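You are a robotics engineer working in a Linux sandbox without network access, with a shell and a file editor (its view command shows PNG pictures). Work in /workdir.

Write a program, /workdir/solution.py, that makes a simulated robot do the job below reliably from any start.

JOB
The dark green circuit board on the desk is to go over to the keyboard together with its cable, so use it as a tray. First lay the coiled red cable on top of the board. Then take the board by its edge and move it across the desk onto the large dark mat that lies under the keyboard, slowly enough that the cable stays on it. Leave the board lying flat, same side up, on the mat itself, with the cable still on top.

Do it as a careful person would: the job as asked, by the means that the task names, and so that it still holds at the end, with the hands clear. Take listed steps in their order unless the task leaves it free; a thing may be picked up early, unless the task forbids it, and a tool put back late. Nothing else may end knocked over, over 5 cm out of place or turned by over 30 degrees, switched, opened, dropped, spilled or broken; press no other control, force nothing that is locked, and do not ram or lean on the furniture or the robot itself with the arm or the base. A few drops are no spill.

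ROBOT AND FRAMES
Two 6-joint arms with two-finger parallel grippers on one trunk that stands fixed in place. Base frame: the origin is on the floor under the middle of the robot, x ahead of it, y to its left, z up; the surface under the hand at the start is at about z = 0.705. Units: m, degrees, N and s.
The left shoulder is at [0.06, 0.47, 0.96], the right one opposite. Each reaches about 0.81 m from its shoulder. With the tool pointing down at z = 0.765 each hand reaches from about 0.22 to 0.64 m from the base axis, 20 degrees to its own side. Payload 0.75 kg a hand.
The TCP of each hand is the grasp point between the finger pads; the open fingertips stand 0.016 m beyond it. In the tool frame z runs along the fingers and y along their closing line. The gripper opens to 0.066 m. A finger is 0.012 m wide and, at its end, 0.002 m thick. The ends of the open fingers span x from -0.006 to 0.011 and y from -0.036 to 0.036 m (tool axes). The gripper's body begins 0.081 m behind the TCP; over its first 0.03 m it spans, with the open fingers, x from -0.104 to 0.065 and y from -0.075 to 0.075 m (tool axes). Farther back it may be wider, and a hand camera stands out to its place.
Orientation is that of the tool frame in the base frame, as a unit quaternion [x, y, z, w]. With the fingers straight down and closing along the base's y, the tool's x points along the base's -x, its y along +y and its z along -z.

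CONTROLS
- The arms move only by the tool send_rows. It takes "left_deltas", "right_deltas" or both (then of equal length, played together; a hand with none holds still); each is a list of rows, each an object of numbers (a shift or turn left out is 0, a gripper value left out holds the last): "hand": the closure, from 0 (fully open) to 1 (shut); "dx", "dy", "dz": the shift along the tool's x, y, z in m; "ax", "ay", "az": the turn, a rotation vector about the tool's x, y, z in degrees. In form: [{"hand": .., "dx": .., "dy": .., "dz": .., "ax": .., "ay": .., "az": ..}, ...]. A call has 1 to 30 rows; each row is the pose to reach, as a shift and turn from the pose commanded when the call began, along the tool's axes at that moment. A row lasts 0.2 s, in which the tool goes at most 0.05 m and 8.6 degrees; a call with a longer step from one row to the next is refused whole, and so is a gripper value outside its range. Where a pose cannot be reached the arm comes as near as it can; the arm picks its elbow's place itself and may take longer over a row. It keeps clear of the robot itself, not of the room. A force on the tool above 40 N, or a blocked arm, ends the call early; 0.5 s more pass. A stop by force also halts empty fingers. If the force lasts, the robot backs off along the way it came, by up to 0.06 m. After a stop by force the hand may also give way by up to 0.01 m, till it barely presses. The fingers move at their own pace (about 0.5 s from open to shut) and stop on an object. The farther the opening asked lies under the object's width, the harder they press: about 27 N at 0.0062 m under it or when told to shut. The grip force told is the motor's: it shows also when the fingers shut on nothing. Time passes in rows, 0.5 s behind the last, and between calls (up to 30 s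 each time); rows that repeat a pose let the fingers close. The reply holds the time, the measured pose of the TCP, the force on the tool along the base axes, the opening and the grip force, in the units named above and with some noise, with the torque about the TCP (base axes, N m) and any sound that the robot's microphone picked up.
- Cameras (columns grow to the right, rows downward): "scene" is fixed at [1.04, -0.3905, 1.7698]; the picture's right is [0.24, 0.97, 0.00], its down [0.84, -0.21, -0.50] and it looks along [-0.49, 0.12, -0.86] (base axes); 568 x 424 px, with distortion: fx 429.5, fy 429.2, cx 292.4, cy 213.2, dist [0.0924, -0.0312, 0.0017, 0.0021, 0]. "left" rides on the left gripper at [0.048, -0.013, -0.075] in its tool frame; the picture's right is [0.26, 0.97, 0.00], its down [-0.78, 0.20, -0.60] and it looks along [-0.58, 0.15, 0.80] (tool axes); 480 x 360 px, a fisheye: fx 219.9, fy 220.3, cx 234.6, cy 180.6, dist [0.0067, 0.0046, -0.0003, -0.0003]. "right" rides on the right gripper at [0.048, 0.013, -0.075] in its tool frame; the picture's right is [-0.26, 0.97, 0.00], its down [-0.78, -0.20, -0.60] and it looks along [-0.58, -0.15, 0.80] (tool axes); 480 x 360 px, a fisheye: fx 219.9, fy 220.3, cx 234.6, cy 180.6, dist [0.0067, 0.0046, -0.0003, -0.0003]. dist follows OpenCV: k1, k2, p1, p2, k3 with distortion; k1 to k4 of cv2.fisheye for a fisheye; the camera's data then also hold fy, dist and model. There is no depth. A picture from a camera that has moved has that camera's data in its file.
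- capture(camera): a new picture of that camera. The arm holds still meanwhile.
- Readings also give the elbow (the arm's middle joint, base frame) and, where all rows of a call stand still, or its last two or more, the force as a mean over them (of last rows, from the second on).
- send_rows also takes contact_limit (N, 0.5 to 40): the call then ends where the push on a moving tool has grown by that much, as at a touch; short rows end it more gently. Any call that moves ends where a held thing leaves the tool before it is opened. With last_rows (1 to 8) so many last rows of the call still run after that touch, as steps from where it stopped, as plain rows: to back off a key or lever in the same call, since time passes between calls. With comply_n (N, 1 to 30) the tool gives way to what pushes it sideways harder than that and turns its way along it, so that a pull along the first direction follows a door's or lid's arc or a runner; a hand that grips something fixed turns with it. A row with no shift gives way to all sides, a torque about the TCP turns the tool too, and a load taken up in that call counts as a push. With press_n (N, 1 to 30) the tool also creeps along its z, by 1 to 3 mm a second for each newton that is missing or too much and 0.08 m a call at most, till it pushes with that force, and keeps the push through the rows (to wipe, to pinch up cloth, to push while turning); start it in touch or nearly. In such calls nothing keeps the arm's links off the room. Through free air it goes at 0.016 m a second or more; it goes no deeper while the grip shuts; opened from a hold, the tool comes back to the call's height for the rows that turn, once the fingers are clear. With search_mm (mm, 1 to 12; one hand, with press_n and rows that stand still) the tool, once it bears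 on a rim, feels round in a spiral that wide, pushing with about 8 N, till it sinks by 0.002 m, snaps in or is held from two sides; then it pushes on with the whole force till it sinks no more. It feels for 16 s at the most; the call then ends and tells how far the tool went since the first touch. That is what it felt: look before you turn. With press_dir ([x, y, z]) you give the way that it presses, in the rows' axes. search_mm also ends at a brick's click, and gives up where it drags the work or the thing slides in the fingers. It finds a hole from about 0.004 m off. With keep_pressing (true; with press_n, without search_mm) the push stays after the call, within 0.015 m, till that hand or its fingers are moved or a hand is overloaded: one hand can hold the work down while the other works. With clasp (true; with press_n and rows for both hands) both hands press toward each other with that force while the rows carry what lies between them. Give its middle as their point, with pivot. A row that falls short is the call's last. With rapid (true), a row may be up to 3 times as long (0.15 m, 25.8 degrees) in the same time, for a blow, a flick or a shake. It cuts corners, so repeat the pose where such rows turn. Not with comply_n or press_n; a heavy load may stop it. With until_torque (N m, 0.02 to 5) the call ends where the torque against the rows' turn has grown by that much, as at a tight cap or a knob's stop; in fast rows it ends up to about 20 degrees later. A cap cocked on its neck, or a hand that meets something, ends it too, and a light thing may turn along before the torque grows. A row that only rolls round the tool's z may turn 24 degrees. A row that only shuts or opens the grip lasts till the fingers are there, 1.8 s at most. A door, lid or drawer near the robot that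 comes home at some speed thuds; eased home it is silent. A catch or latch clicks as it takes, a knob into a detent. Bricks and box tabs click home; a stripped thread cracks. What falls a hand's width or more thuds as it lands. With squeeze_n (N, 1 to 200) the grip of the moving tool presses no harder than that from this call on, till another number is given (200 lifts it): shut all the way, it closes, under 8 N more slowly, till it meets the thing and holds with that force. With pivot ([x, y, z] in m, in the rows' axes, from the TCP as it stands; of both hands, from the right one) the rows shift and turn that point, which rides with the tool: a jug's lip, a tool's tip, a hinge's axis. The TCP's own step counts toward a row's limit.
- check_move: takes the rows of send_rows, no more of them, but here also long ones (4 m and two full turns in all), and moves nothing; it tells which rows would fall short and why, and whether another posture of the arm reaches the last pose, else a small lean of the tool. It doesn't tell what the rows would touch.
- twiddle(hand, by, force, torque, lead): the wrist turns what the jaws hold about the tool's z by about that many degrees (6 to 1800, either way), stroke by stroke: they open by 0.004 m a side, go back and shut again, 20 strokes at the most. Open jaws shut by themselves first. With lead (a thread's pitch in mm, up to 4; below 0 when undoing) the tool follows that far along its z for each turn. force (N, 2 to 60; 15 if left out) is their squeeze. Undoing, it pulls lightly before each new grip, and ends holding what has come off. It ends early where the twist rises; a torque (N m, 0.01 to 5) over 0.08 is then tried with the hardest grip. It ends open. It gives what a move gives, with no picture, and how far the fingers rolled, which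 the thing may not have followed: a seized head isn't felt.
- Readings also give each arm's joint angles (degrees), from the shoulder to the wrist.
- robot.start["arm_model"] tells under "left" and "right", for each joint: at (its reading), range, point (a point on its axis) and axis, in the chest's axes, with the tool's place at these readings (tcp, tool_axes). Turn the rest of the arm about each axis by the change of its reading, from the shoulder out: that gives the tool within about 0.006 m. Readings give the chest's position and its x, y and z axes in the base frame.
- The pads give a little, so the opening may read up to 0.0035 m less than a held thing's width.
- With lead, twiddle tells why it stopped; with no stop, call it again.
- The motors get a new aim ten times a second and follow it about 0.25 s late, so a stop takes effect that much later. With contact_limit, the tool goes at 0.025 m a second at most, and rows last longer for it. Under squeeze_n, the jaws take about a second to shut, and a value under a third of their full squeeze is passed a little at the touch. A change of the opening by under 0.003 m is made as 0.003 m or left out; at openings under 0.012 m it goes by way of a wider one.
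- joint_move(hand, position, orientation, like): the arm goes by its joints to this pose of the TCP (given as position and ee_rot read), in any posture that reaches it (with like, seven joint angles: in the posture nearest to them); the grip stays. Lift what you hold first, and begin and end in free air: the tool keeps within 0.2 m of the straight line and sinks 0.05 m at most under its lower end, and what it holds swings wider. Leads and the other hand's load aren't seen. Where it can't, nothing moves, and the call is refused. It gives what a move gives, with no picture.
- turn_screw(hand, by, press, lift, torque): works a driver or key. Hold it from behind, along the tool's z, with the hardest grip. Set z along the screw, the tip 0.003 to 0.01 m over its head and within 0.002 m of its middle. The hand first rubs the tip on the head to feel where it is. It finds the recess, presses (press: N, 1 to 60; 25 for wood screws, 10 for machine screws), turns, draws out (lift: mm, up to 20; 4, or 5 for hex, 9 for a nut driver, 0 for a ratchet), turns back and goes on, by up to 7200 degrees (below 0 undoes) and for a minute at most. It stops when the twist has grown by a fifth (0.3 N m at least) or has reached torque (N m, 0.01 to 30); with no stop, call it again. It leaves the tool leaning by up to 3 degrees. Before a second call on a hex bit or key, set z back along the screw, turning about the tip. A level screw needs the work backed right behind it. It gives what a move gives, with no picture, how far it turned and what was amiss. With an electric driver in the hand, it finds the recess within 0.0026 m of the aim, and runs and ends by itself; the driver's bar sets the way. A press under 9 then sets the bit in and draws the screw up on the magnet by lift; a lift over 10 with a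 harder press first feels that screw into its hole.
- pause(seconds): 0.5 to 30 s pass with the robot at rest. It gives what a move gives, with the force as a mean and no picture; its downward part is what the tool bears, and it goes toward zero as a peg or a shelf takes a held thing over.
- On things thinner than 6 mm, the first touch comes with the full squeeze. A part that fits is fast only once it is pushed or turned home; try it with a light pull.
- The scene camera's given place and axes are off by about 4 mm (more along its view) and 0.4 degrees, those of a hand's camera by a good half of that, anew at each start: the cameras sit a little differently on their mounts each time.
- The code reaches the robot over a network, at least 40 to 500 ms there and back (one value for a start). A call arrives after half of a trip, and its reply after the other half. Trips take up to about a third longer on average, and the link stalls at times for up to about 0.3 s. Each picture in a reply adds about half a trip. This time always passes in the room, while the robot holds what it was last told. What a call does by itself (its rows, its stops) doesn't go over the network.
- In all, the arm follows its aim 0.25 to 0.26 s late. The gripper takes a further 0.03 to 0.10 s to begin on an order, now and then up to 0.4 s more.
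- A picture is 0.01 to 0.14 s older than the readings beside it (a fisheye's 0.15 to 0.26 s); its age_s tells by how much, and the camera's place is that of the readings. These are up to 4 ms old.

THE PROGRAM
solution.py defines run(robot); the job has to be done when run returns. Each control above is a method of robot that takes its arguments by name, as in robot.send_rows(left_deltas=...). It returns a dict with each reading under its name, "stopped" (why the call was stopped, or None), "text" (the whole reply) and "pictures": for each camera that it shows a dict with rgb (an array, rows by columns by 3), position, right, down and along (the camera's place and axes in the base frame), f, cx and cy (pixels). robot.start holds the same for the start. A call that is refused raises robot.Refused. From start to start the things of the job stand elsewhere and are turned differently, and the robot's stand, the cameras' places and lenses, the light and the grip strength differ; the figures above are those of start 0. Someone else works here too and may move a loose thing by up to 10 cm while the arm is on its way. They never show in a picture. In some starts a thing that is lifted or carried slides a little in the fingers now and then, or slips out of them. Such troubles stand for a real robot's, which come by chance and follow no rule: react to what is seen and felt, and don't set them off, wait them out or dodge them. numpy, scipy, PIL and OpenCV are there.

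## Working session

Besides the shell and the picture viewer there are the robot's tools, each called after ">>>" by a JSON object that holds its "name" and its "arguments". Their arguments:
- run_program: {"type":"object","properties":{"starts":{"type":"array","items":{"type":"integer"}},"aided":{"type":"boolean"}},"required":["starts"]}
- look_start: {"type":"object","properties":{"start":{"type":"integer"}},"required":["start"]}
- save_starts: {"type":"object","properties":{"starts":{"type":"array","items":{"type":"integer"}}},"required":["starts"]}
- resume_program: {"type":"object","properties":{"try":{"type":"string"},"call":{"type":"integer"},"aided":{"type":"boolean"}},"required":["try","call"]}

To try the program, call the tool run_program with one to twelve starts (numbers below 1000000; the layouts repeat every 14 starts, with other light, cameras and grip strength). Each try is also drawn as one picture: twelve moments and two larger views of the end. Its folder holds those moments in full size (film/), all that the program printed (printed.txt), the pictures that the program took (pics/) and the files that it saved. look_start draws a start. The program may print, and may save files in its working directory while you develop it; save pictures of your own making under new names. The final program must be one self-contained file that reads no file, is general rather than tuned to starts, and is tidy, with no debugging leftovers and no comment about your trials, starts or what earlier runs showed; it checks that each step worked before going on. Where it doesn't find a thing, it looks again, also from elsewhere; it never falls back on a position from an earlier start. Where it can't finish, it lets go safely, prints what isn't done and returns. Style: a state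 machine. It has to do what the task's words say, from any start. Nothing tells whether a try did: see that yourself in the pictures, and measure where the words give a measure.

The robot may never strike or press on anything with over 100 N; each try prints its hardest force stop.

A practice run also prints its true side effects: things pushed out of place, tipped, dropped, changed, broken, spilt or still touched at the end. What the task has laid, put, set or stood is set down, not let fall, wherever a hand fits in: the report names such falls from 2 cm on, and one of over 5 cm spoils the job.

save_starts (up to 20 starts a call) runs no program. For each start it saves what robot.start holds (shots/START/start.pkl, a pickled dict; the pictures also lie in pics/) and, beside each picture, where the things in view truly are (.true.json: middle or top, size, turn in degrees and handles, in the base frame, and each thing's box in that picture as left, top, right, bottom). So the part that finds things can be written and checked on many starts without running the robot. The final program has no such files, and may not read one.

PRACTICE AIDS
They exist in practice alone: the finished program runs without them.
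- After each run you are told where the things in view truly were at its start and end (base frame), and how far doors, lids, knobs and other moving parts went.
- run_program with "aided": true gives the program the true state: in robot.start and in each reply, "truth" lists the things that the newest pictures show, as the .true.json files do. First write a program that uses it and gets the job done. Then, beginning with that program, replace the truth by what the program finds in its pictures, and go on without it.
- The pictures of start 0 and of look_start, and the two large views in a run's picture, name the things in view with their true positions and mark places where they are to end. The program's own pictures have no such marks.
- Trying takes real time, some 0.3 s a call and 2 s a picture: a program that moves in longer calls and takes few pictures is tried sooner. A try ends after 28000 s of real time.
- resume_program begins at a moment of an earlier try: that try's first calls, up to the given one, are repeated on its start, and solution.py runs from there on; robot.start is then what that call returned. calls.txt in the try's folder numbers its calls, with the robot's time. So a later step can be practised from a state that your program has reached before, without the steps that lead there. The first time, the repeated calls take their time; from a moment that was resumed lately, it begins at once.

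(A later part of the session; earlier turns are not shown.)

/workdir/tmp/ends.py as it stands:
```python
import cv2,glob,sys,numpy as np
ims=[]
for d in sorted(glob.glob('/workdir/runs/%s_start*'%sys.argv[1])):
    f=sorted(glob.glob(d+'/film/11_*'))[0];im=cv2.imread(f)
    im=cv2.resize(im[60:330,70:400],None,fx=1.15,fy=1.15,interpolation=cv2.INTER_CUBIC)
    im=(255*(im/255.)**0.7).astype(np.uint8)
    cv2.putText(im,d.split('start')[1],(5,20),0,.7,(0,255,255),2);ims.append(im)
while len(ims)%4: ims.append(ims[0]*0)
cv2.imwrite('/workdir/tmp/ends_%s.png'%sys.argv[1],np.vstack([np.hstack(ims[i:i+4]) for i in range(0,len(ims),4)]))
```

>>> {"name": "run_program", "arguments": {"starts": [2813,2800,2801,2802,2803,2804,2805]}}

```text
start 2813: the program ran to its end; ended at 253 s after 119 calls; force stops 0; side effects: none; picture: runs/023_start2813/film.png
truly, at the start (base frame, m): coiled cable middle [0.448, 0.088, 0.712], turned 6.0 degrees; sound card middle [0.423, 0.299, 0.714], turned -66.0 degrees; desk pad middle [0.417, -0.41, 0.696], turned -90.0 degrees; control key middle [0.486, -0.269, 0.726], slid to -0.0 (shut 0.0, open 0.004); function key middle [0.469, -0.289, 0.726], slid to -0.0 (shut 0.0, open 0.004); alt key middle [0.454, -0.308, 0.726], slid to -0.0 (shut 0.0, open 0.004); shift key middle [0.496, -0.287, 0.727], slid to -0.0 (shut 0.0, open 0.004); letter z key middle [0.476, -0.311, 0.727], slid to -0.0 (shut 0.0, open 0.004); letter x key middle [0.464, -0.325, 0.727], slid to -0.0 (shut 0.0, open 0.004); caps lock key middle [0.514, -0.296, 0.728], slid to -0.0 (shut 0.0, open 0.004); letter c key middle [0.452, -0.34, 0.727], slid to -0.0 (shut 0.0, open 0.004); letter a key middle [0.497, -0.316, 0.728], slid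 to -0.0 (shut 0.0, open 0.004); letter s key middle [0.485, -0.33, 0.728], slid to -0.0 (shut 0.0, open 0.004); letter v key middle [0.44, -0.354, 0.727], slid to -0.0 (shut 0.0, open 0.004); space key middle [0.404, -0.367, 0.726], slid to -0.0 (shut 0.0, open 0.004); letter d key middle [0.472, -0.345, 0.728], slid to -0.0 (shut 0.0, open 0.004)
truly, at the end (base frame, m): coiled cable middle [0.598, -0.168, 0.719], turned -36.0 degrees; sound card middle [0.591, -0.165, 0.716], turned 59.0 degrees; desk pad middle [0.417, -0.41, 0.696], turned -90.0 degrees; second alt key middle [0.353, -0.427, 0.726], slid to -0.0 (shut 0.0, open 0.004); space key middle [0.404, -0.367, 0.726], slid to -0.0 (shut 0.0, open 0.004); comma key middle [0.391, -0.412, 0.727], slid to -0.0 (shut 0.0, open 0.004); letter m key middle [0.403, -0.398, 0.727], slid to -0.0 (shut 0.0, open 0.004); dot key middle [0.378, -0.427, 0.727], slid to -0.0 (shut 0.0, open 0.004); letter n key middle [0.415, -0.383, 0.727], slid to -0.0 (shut 0.0, open 0.004); slash key middle [0.366, -0.441, 0.727], slid to -0.0 (shut 0.0, open 0.004); menu key middle [0.338, -0.446, 0.726], slid to -0.0 (shut 0.0, open 0.004); letter k key middle [0.411, -0.417, 0.728], slid to -0.0 (shut 0.0, open 0.004); letter l key middle [0.399, -0.432, 0.728], slid to -0.0 (shut 0.0, open 0.004); letter b key middle [0.427, -0.369, 0.727], slid to -0.0 (shut 0.0, open 0.004); letter j key middle [0.423, -0.403, 0.728], slid to -0.0 (shut 0.0, open 0.004); semicolon key middle [0.387, -0.446, 0.728], slid to -0.0 (shut 0.0, open 0.004)
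truly, parts that move: control key slides from 0 (shut) to 4 (open) mm: -0 at the start, -0 to -0 on the way, -0 at the end; function key slides from 0 (shut) to 4 (open) mm: -0 at the start, -0 to -0 on the way, -0 at the end; alt key slides from 0 (shut) to 4 (open) mm: -0 at the start, -0 to -0 on the way, -0 at the end; shift key slides from 0 (shut) to 4 (open) mm: -0 at the start, -0 to -0 on the way, -0 at the end; letter z key slides from 0 (shut) to 4 (open) mm: -0 at the start, -0 to -0 on the way, -0 at the end; letter x key slides from 0 (shut) to 4 (open) mm: -0 at the start, -0 to -0 on the way, -0 at the end; caps lock key slides from 0 (shut) to 4 (open) mm: -0 at the start, -0 to -0 on the way, -0 at the end; letter c key slides from 0 (shut) to 4 (open) mm: -0 at the start, -0 to -0 on the way, -0 at the end
take_cable: the cable is no longer where it was
Done: the board lies on the mat with the cable on top.

start 2800: the program ran to its end; ended at 244 s after 127 calls; force stops 0; side effects: none; picture: runs/023_start2800/film.png
truly, at the start (base frame, m): coiled cable middle [0.401, 0.077, 0.712], turned -142.0 degrees; sound card middle [0.429, 0.242, 0.714], turned -76.0 degrees; desk pad middle [0.417, -0.41, 0.696], turned -90.0 degrees; control key middle [0.486, -0.269, 0.726], slid to -0.0 (shut 0.0, open 0.004); function key middle [0.47, -0.289, 0.726], slid to -0.0 (shut 0.0, open 0.004); alt key middle [0.454, -0.307, 0.726], slid to -0.0 (shut 0.0, open 0.004); shift key middle [0.496, -0.287, 0.727], slid to -0.0 (shut 0.0, open 0.004); letter z key middle [0.476, -0.311, 0.727], slid to -0.0 (shut 0.0, open 0.004); letter x key middle [0.464, -0.325, 0.727], slid to -0.0 (shut 0.0, open 0.004); letter c key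 middle [0.452, -0.34, 0.727], slid to -0.0 (shut 0.0, open 0.004); space key middle [0.404, -0.367, 0.726], slid to -0.0 (shut 0.0, open 0.004); caps lock key middle [0.514, -0.296, 0.728], slid to -0.0 (shut 0.0, open 0.004); letter v key middle [0.44, -0.354, 0.727], slid to -0.0 (shut 0.0, open 0.004); letter a key middle [0.497, -0.316, 0.728], slid to -0.0 (shut 0.0, open 0.004); letter s key middle [0.485, -0.33, 0.728], slid to -0.0 (shut 0.0, open 0.004); letter b key middle [0.427, -0.369, 0.727], slid to -0.0 (shut 0.0, open 0.004)
truly, at the end (base frame, m): coiled cable middle [0.405, -0.137, 0.718], turned -176.0 degrees; sound card middle [0.417, -0.136, 0.716], turned -91.0 degrees; desk pad middle [0.417, -0.41, 0.696], turned -90.0 degrees; second alt key middle [0.353, -0.427, 0.726], slid to -0.0 (shut 0.0, open 0.004); space key middle [0.404, -0.367, 0.726], slid to -0.0 (shut 0.0, open 0.004); comma key middle [0.391, -0.412, 0.727], slid to -0.0 (shut 0.0, open 0.004); letter m key middle [0.403, -0.398, 0.727], slid to -0.0 (shut 0.0, open 0.004); dot key middle [0.378, -0.427, 0.727], slid to -0.0 (shut 0.0, open 0.004); letter n key middle [0.415, -0.383, 0.727], slid to -0.0 (shut 0.0, open 0.004); slash key middle [0.366, -0.441, 0.727], slid to -0.0 (shut 0.0, open 0.004); menu key middle [0.338, -0.445, 0.726], slid to -0.0 (shut 0.0, open 0.004); letter k key middle [0.411, -0.417, 0.728], slid to -0.0 (shut 0.0, open 0.004); letter l key middle [0.399, -0.432, 0.728], slid to -0.0 (shut 0.0, open 0.004); letter b key middle [0.427, -0.369, 0.727], slid to -0.0 (shut 0.0, open 0.004); letter j key middle [0.424, -0.403, 0.728], slid to -0.0 (shut 0.0, open 0.004); semicolon key middle [0.387, -0.446, 0.728], slid to -0.0 (shut 0.0,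 open 0.004)
truly, parts that move: control key slides from 0 (shut) to 4 (open) mm: -0 at the start, -0 to -0 on the way, -0 at the end; function key slides from 0 (shut) to 4 (open) mm: -0 at the start, -0 to -0 on the way, -0 at the end; alt key slides from 0 (shut) to 4 (open) mm: -0 at the start, -0 to -0 on the way, -0 at the end; shift key slides from 0 (shut) to 4 (open) mm: -0 at the start, -0 to -0 on the way, -0 at the end; letter z key slides from 0 (shut) to 4 (open) mm: -0 at the start, -0 to -0 on the way, -0 at the end; letter x key slides from 0 (shut) to 4 (open) mm: -0 at the start, -0 to -0 on the way, -0 at the end; letter c key slides from 0 (shut) to 4 (open) mm: -0 at the start, -0 to -0 on the way, -0 at the end; space key slides from 0 (shut) to 4 (open) mm: -0 at the start, -0 to -0 on the way, -0 at the end
move_board: the right arm was stopped: stopped in row 6 (right hand): the held thing left the tool; the commanded pose is now the measured one
Done: the board lies on the mat with the cable on top.

start 2801: the program ran to its end; ended at 289 s after 160 calls; force stops 0; side effects: none; picture: runs/023_start2801/film.png
truly, at the start (base frame, m): coiled cable middle [0.42, 0.055, 0.712], turned -90.0 degrees; sound card middle [0.403, 0.235, 0.714], turned 135.0 degrees; desk pad middle [0.417, -0.41, 0.696], turned -90.0 degrees; control key middle [0.486, -0.269, 0.726], slid to -0.0 (shut 0.0, open 0.004); function key middle [0.469, -0.289, 0.726], slid to -0.0 (shut 0.0, open 0.004); alt key middle [0.454, -0.308, 0.726], slid to -0.0 (shut 0.0, open 0.004); shift key middle [0.496, -0.287, 0.727], slid to -0.0 (shut 0.0, open 0.004); letter z key middle [0.476, -0.311, 0.727], slid to -0.0 (shut 0.0, open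 0.004); letter x key middle [0.464, -0.325, 0.727], slid to -0.0 (shut 0.0, open 0.004); caps lock key middle [0.514, -0.296, 0.728], slid to -0.0 (shut 0.0, open 0.004); letter c key middle [0.452, -0.34, 0.727], slid to -0.0 (shut 0.0, open 0.004); letter a key middle [0.497, -0.316, 0.728], slid to -0.0 (shut 0.0, open 0.004); letter s key middle [0.485, -0.33, 0.728], slid to -0.0 (shut 0.0, open 0.004); letter v key middle [0.44, -0.354, 0.727], slid to -0.0 (shut 0.0, open 0.004); letter d key middle [0.472, -0.345, 0.728], slid to -0.0 (shut 0.0, open 0.004); tab key middle [0.53, -0.306, 0.729], slid to -0.0 (shut 0.0, open 0.004)
truly, at the end (base frame, m): coiled cable middle [0.594, -0.17, 0.719], turned -13.0 degrees; sound card middle [0.586, -0.164, 0.716], turned 61.0 degrees; desk pad middle [0.417, -0.41, 0.696], turned -90.0 degrees; space key middle [0.404, -0.367, 0.726], slid to -0.0 (shut 0.0, open 0.004); letter m key middle [0.403, -0.398, 0.727], slid to -0.0 (shut 0.0, open 0.004); second alt key middle [0.353, -0.427, 0.726], slid to -0.0 (shut 0.0, open 0.004); comma key middle [0.391, -0.412, 0.727], slid to -0.0 (shut 0.0, open 0.004); letter n key middle [0.415, -0.383, 0.727], slid to -0.0 (shut 0.0, open 0.004); dot key middle [0.378, -0.427, 0.727], slid to -0.0 (shut 0.0, open 0.004); letter b key middle [0.427, -0.369, 0.727], slid to -0.0 (shut 0.0, open 0.004); slash key middle [0.366, -0.441, 0.727], slid to -0.0 (shut 0.0, open 0.004); letter k key middle [0.411, -0.417, 0.728], slid to -0.0 (shut 0.0, open 0.004); menu key middle [0.338, -0.446, 0.726], slid to -0.0 (shut 0.0, open 0.004); letter j key middle [0.423, -0.403, 0.728], slid to -0.0 (shut 0.0, open 0.004); letter l key middle [0.399, -0.432, 0.728], slid to -0.0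 (shut 0.0, open 0.004); letter h key middle [0.436, -0.388, 0.728], slid to -0.0 (shut 0.0, open 0.004)
truly, parts that move: control key slides from 0 (shut) to 4 (open) mm: -0 at the start, -0 to -0 on the way, -0 at the end; function key slides from 0 (shut) to 4 (open) mm: -0 at the start, -0 to -0 on the way, -0 at the end; alt key slides from 0 (shut) to 4 (open) mm: -0 at the start, -0 to -0 on the way, -0 at the end; shift key slides from 0 (shut) to 4 (open) mm: -0 at the start, -0 to -0 on the way, -0 at the end; letter z key slides from 0 (shut) to 4 (open) mm: -0 at the start, -0 to -0 on the way, -0 at the end; letter x key slides from 0 (shut) to 4 (open) mm: -0 at the start, -0 to -0 on the way, -0 at the end; caps lock key slides from 0 (shut) to 4 (open) mm: -0 at the start, -0 to -0 on the way, -0 at the end; letter c key slides from 0 (shut) to 4 (open) mm: -0 at the start, -0 to -0 on the way, -0 at the end
lay_cable: the left arm was stopped: stopped in row 14 (left hand): the held thing left the tool; the commanded pose is now the measured one
take_cable: the cable is no longer where it was
move_board: the left arm was stopped: stopped in row 7 (left hand): the held thing left the tool; the commanded pose is now the measured one
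move_board: the board is slipping from the fingers
Done: the board lies on the mat with the cable on top.

start 2802: the program ran to its end; ended at 175 s after 86 calls; force stops 0; side effects: none; picture: runs/023_start2802/film.png
truly, at the start (base frame, m): coiled cable middle [0.437, 0.118, 0.712], turned -67.0 degrees; sound card middle [0.491, 0.32, 0.714], turned -113.0 degrees; desk pad middle [0.417, -0.36, 0.696], turned -90.0 degrees; control key middle [0.486, -0.219, 0.726], slid to -0.0 (shut 0.0, open 0.004); function key middle [0.47, -0.239, 0.726], slid to -0.0 (shut 0.0, open 0.004); alt key middle [0.454, -0.257, 0.726], slid to -0.0 (shut 0.0, open 0.004); shift key middle [0.496, -0.237, 0.727], slid to -0.0 (shut 0.0, open 0.004); letter z key middle [0.476, -0.261, 0.727], slid to -0.0 (shut 0.0, open 0.004); letter x key middle [0.464, -0.275, 0.727], slid to -0.0 (shut 0.0, open 0.004); letter c key middle [0.452, -0.29, 0.727], slid to -0.0 (shut 0.0, open 0.004); space key middle [0.404, -0.317, 0.726], slid to -0.0 (shut 0.0, open 0.004); caps lock key middle [0.514, -0.246, 0.728], slid to -0.0 (shut 0.0, open 0.004); letter v key middle [0.44, -0.304, 0.727], slid to -0.0 (shut 0.0, open 0.004); letter a key middle [0.497, -0.266, 0.728], slid to -0.0 (shut 0.0, open 0.004); letter s key middle [0.485, -0.28, 0.728], slid to -0.0 (shut 0.0, open 0.004); letter b key middle [0.427, -0.319, 0.727], slid to -0.0 (shut 0.0, open 0.004)
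truly, at the end (base frame, m): coiled cable middle [0.415, -0.085, 0.719], turned 2.0 degrees; sound card middle [0.409, -0.087, 0.716], turned 91.0 degrees; desk pad middle [0.417, -0.36, 0.696], turned -90.0 degrees; second alt key middle [0.353, -0.377, 0.726], slid to -0.0 (shut 0.0, open 0.004); slash key middle [0.366, -0.391, 0.727], slid to -0.0 (shut 0.0, open 0.004); menu key middle [0.338, -0.395, 0.726], slid to -0.0 (shut 0.0, open 0.004); dot key middle [0.378, -0.377, 0.727], slid to -0.0 (shut 0.0, open 0.004); comma key middle [0.391, -0.362, 0.727], slid to -0.0 (shut 0.0, open 0.004); semicolon key middle [0.387, -0.396, 0.728], slid to -0.0 (shut 0.0, open 0.004); quote key middle [0.375, -0.411, 0.728], slid to -0.0 (shut 0.0, open 0.004); second shift key middle [0.343, -0.419, 0.727], slid to -0.0 (shut 0.0, open 0.004); letter l key middle [0.399, -0.382, 0.728], slid to -0.0 (shut 0.0, open 0.004); second control key middle [0.321, -0.415, 0.726], slid to -0.0 (shut 0.0, open 0.004); letter m key middle [0.403, -0.348, 0.727], slid to -0.0 (shut 0.0, open 0.004); letter k key middle [0.411, -0.367, 0.728], slid to -0.0 (shut 0.0, open 0.004); letter p key middle [0.404, -0.405, 0.729], slid to -0.0 (shut 0.0, open 0.004)
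truly, parts that move: control key slides from 0 (shut) to 4 (open) mm: -0 at the start, -0 to -0 on the way, -0 at the end; function key slides from 0 (shut) to 4 (open) mm: -0 at the start, -0 to -0 on the way, -0 at the end; alt key slides from 0 (shut) to 4 (open) mm: -0 at the start, -0 to -0 on the way, -0 at the end; shift key slides from 0 (shut) to 4 (open) mm: -0 at the start, -0 to -0 on the way, -0 at the end; letter z key slides from 0 (shut) to 4 (open) mm: -0 at the start, -0 to -0 on the way, -0 at the end; letter x key slides from 0 (shut) to 4 (open) mm: -0 at the start, -0 to -0 on the way, -0 at the end; letter c key slides from 0 (shut) to 4 (open) mm: -0 at the start, -0 to -0 on the way, -0 at the end; space key slides from 0 (shut) to 4 (open) mm: -0 at the start, -0 to -0 on the way, -0 at the end
move_board: the board is slipping from the fingers
Done: the board lies on the mat with the cable on top.

start 2803: the program ran to its end; ended at 120 s after 59 calls; force stops 0; side effects: none; picture: runs/023_start2803/film.png
truly, at the start (base frame, m): coiled cable middle [0.381, 0.166, 0.712], turned 11.0 degrees; sound card middle [0.478, 0.342, 0.714], turned 77.0 degrees; desk pad middle [0.367, -0.31, 0.696], turned -90.0 degrees; control key middle [0.436, -0.169, 0.726], slid to -0.0 (shut 0.0, open 0.004); function key middle [0.42, -0.189, 0.726], slid to -0.0 (shut 0.0, open 0.004); alt key middle [0.404, -0.207, 0.726], slid to -0.0 (shut 0.0, open 0.004); shift key middle [0.446, -0.187, 0.727], slid to -0.0 (shut 0.0, open 0.004); letter z key middle [0.426, -0.211, 0.727], slid to -0.0 (shut 0.0, open 0.004); letter x key middle [0.414, -0.225, 0.727], slid to -0.0 (shut 0.0, open 0.004); letter c key middle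 [0.402, -0.24, 0.727], slid to -0.0 (shut 0.0, open 0.004); caps lock key middle [0.464, -0.196, 0.728], slid to -0.0 (shut 0.0, open 0.004); letter a key middle [0.447, -0.216, 0.728], slid to -0.0 (shut 0.0, open 0.004); letter v key middle [0.39, -0.254, 0.727], slid to -0.0 (shut 0.0, open 0.004); space key middle [0.354, -0.267, 0.726], slid to -0.0 (shut 0.0, open 0.004); letter s key middle [0.435, -0.23, 0.728], slid to -0.0 (shut 0.0, open 0.004); letter d key middle [0.423, -0.245, 0.728], slid to -0.0 (shut 0.0, open 0.004)
truly, at the end (base frame, m): coiled cable middle [0.464, -0.034, 0.718], turned -1.0 degrees; sound card middle [0.453, -0.03, 0.716], turned 88.0 degrees; desk pad middle [0.367, -0.31, 0.696], turned -90.0 degrees; open bracket key middle [0.342, -0.369, 0.729], slid to -0.0 (shut 0.0, open 0.004); letter p key middle [0.354, -0.355, 0.729], slid to -0.0 (shut 0.0, open 0.004); minus key middle [0.363, -0.374, 0.73], slid to -0.0 (shut 0.0, open 0.004); quote key middle [0.325, -0.361, 0.728], slid to -0.0 (shut 0.0, open 0.004); equals key middle [0.351, -0.389, 0.73], slid to -0.0 (shut 0.0, open 0.004); semicolon key middle [0.337, -0.346, 0.728], slid to -0.0 (shut 0.0, open 0.004); close bracket key middle [0.33, -0.384, 0.729], slid to -0.0 (shut 0.0, open 0.004); zero key middle [0.375, -0.36, 0.73], slid to -0.0 (shut 0.0, open 0.004); letter o key middle [0.367, -0.34, 0.729], slid to -0.0 (shut 0.0, open 0.004); letter l key middle [0.349, -0.332, 0.728], slid to -0.0 (shut 0.0, open 0.004); slash key middle [0.316, -0.341, 0.727], slid to -0.0 (shut 0.0, open 0.004); function nine key middle [0.379, -0.388, 0.731], slid to -0.0 (shut 0.0, open 0.004); function ten key middle [0.367, -0.403, 0.731], slid to -0.0 (shut 0.0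, open 0.004)
truly, parts that move: control key slides from 0 (shut) to 4 (open) mm: -0 at the start, -0 to -0 on the way, -0 at the end; function key slides from 0 (shut) to 4 (open) mm: -0 at the start, -0 to -0 on the way, -0 at the end; alt key slides from 0 (shut) to 4 (open) mm: -0 at the start, -0 to -0 on the way, -0 at the end; shift key slides from 0 (shut) to 4 (open) mm: -0 at the start, -0 to -0 on the way, -0 at the end; letter z key slides from 0 (shut) to 4 (open) mm: -0 at the start, -0 to -0 on the way, -0 at the end; letter x key slides from 0 (shut) to 4 (open) mm: -0 at the start, -0 to -0 on the way, -0 at the end; letter c key slides from 0 (shut) to 4 (open) mm: -0 at the start, -0 to -0 on the way, -0 at the end; caps lock key slides from 0 (shut) to 4 (open) mm: -0 at the start, -0 to -0 on the way, -0 at the end
Done: the board lies on the mat with the cable on top.

start 2804: the program ran to its end; ended at 195 s after 104 calls; force stops 0; side effects: none; picture: runs/023_start2804/film.png
truly, at the start (base frame, m): coiled cable middle [0.417, 0.083, 0.712], turned -18.0 degrees; sound card middle [0.537, 0.245, 0.714], turned 178.0 degrees; desk pad middle [0.417, -0.41, 0.696], turned -90.0 degrees; control key middle [0.486, -0.269, 0.726], slid to -0.0 (shut 0.0, open 0.004); function key middle [0.469, -0.289, 0.726], slid to -0.0 (shut 0.0, open 0.004); shift key middle [0.496, -0.287, 0.727], slid to -0.0 (shut 0.0, open 0.004); alt key middle [0.454, -0.308, 0.726], slid to -0.0 (shut 0.0, open 0.004); letter z key middle [0.476, -0.311, 0.727], slid to -0.0 (shut 0.0, open 0.004); caps lock key middle [0.514, -0.296, 0.728], slid to -0.0 (shut 0.0, open 0.004); letter x key middle [0.464, -0.325, 0.727],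 slid to -0.0 (shut 0.0, open 0.004); letter a key middle [0.497, -0.316, 0.728], slid to -0.0 (shut 0.0, open 0.004); tab key middle [0.53, -0.306, 0.729], slid to -0.0 (shut 0.0, open 0.004); letter s key middle [0.485, -0.33, 0.728], slid to -0.0 (shut 0.0, open 0.004); letter c key middle [0.452, -0.34, 0.727], slid to -0.0 (shut 0.0, open 0.004); letter q key middle [0.515, -0.324, 0.729], slid to -0.0 (shut 0.0, open 0.004); letter d key middle [0.472, -0.345, 0.728], slid to -0.0 (shut 0.0, open 0.004)
truly, at the end (base frame, m): coiled cable middle [0.446, -0.127, 0.717], turned 8.0 degrees; sound card middle [0.427, -0.127, 0.716], turned 91.0 degrees; desk pad middle [0.417, -0.41, 0.696], turned -90.0 degrees; space key middle [0.404, -0.367, 0.726], slid to -0.0 (shut 0.0, open 0.004); second alt key middle [0.353, -0.427, 0.726], slid to -0.0 (shut 0.0, open 0.004); comma key middle [0.391, -0.412, 0.727], slid to -0.0 (shut 0.0, open 0.004); letter m key middle [0.403, -0.398, 0.727], slid to -0.0 (shut 0.0, open 0.004); dot key middle [0.378, -0.427, 0.727], slid to -0.0 (shut 0.0, open 0.004); letter n key middle [0.415, -0.383, 0.727], slid to -0.0 (shut 0.0, open 0.004); slash key middle [0.366, -0.441, 0.727], slid to -0.0 (shut 0.0, open 0.004); letter b key middle [0.427, -0.369, 0.727], slid to -0.0 (shut 0.0, open 0.004); menu key middle [0.338, -0.446, 0.726], slid to -0.0 (shut 0.0, open 0.004); letter k key middle [0.411, -0.417, 0.728], slid to -0.0 (shut 0.0, open 0.004); letter l key middle [0.399, -0.432, 0.728], slid to -0.0 (shut 0.0, open 0.004); letter j key middle [0.424, -0.403, 0.728], slid to -0.0 (shut 0.0, open 0.004); semicolon key middle [0.387, -0.446, 0.728], slid to -0.0 (shut 0.0, open 0.004)
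truly, parts that move: control key slides from 0 (shut) to 4 (open) mm: -0 at the start, -0 to -0 on the way, -0 at the end; function key slides from 0 (shut) to 4 (open) mm: -0 at the start, -0 to -0 on the way, -0 at the end; shift key slides from 0 (shut) to 4 (open) mm: -0 at the start, -0 to -0 on the way, -0 at the end; alt key slides from 0 (shut) to 4 (open) mm: -0 at the start, -0 to -0 on the way, -0 at the end; letter z key slides from 0 (shut) to 4 (open) mm: -0 at the start, -0 to -0 on the way, -0 at the end; caps lock key slides from 0 (shut) to 4 (open) mm: -0 at the start, -0 to -0 on the way, -0 at the end; letter x key slides from 0 (shut) to 4 (open) mm: -0 at the start, -0 to -0 on the way, -0 at the end; letter a key slides from 0 (shut) to 4 (open) mm: -0 at the start, -0 to -0 on the way, -0 at the end
move_board: the board is slipping from the fingers
Done: the board lies on the mat with the cable on top.

start 2805: the program ran to its end; ended at 232 s after 130 calls; force stops 0; side effects: none; picture: runs/023_start2805/film.png
truly, at the start (base frame, m): coiled cable middle [0.436, 0.021, 0.712], turned 92.0 degrees; sound card middle [0.595, 0.172, 0.714], turned -80.0 degrees; desk pad middle [0.417, -0.46, 0.696], turned -90.0 degrees; control key middle [0.486, -0.319, 0.726], slid to -0.0 (shut 0.0, open 0.004); function key middle [0.469, -0.339, 0.726], slid to -0.0 (shut 0.0, open 0.004); shift key middle [0.496, -0.337, 0.727], slid to -0.0 (shut 0.0, open 0.004); alt key middle [0.454, -0.358, 0.726], slid to -0.0 (shut 0.0, open 0.004); letter z key middle [0.476, -0.361, 0.727], slid to -0.0 (shut 0.0, open 0.004); caps lock key middle [0.514, -0.346, 0.728], slid to -0.0 (shut 0.0, open 0.004); letter x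 key middle [0.464, -0.375, 0.727], slid to -0.0 (shut 0.0, open 0.004); letter a key middle [0.497, -0.366, 0.728], slid to -0.0 (shut 0.0, open 0.004); letter c key middle [0.452, -0.39, 0.727], slid to -0.0 (shut 0.0, open 0.004); letter s key middle [0.485, -0.38, 0.728], slid to -0.0 (shut 0.0, open 0.004); tab key middle [0.53, -0.356, 0.729], slid to -0.0 (shut 0.0, open 0.004); letter q key middle [0.515, -0.374, 0.729], slid to -0.0 (shut 0.0, open 0.004); letter d key middle [0.472, -0.395, 0.728], slid to -0.0 (shut 0.0, open 0.004)
truly, at the end (base frame, m): coiled cable middle [0.607, -0.222, 0.719], turned -35.0 degrees; sound card middle [0.6, -0.214, 0.716], turned 61.0 degrees; desk pad middle [0.417, -0.46, 0.696], turned -90.0 degrees; space key middle [0.404, -0.417, 0.726], slid to -0.0 (shut 0.0, open 0.004); letter b key middle [0.427, -0.419, 0.727], slid to -0.0 (shut 0.0, open 0.004); letter n key middle [0.415, -0.433, 0.727], slid to -0.0 (shut 0.0, open 0.004); letter v key middle [0.44, -0.404, 0.727], slid to -0.0 (shut 0.0, open 0.004); letter m key middle [0.403, -0.448, 0.727], slid to -0.0 (shut 0.0, open 0.004); letter c key middle [0.452, -0.39, 0.727], slid to -0.0 (shut 0.0, open 0.004); alt key middle [0.454, -0.358, 0.726], slid to -0.0 (shut 0.0, open 0.004); comma key middle [0.391, -0.462, 0.727], slid to -0.0 (shut 0.0, open 0.004); letter h key middle [0.436, -0.438, 0.728], slid to -0.0 (shut 0.0, open 0.004); letter g key middle [0.448, -0.424, 0.728], slid to -0.0 (shut 0.0, open 0.004); letter x key middle [0.464, -0.375, 0.727], slid to -0.0 (shut 0.0, open 0.004); letter j key middle [0.423, -0.453, 0.728], slid to -0.0 (shut 0.0, open 0.004); second alt key middle [0.353, -0.477, 0.726], slid to -0.0 (shut 0.0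, open 0.004)
truly, parts that move: control key slides from 0 (shut) to 4 (open) mm: -0 at the start, -0 to -0 on the way, -0 at the end; function key slides from 0 (shut) to 4 (open) mm: -0 at the start, -0 to -0 on the way, -0 at the end; shift key slides from 0 (shut) to 4 (open) mm: -0 at the start, -0 to -0 on the way, -0 at the end; alt key slides from 0 (shut) to 4 (open) mm: -0 at the start, -0 to -0 on the way, -0 at the end; letter z key slides from 0 (shut) to 4 (open) mm: -0 at the start, -0 to -0 on the way, -0 at the end; caps lock key slides from 0 (shut) to 4 (open) mm: -0 at the start, -0 to -0 on the way, -0 at the end; letter x key slides from 0 (shut) to 4 (open) mm: -0 at the start, -0 to -0 on the way, -0 at the end; letter a key slides from 0 (shut) to 4 (open) mm: -0 at the start, -0 to -0 on the way, -0 at the end
Done: the board lies on the mat with the cable on top.
```

```bash
cd /workdir && cp solution.py tmp/final_v2.py && cat >> tmp/final_notes.txt <<'E'
v2 md5 af52b0b07331fba846a1403376e5232a = tmp/final_v2.py
run 023: 2813, 2800-2805 all on mat by truth, 0 force stops, no side effects.
2813 cable not where it was; 2800 board slip-out; 2801 cable slip-out + cable not where it was + board slip-out + board slide; 2802 board slide; 2803 -; 2804 board slide; 2805 -
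E
python3 tmp/ends.py 023
```

```text
(no output)
```

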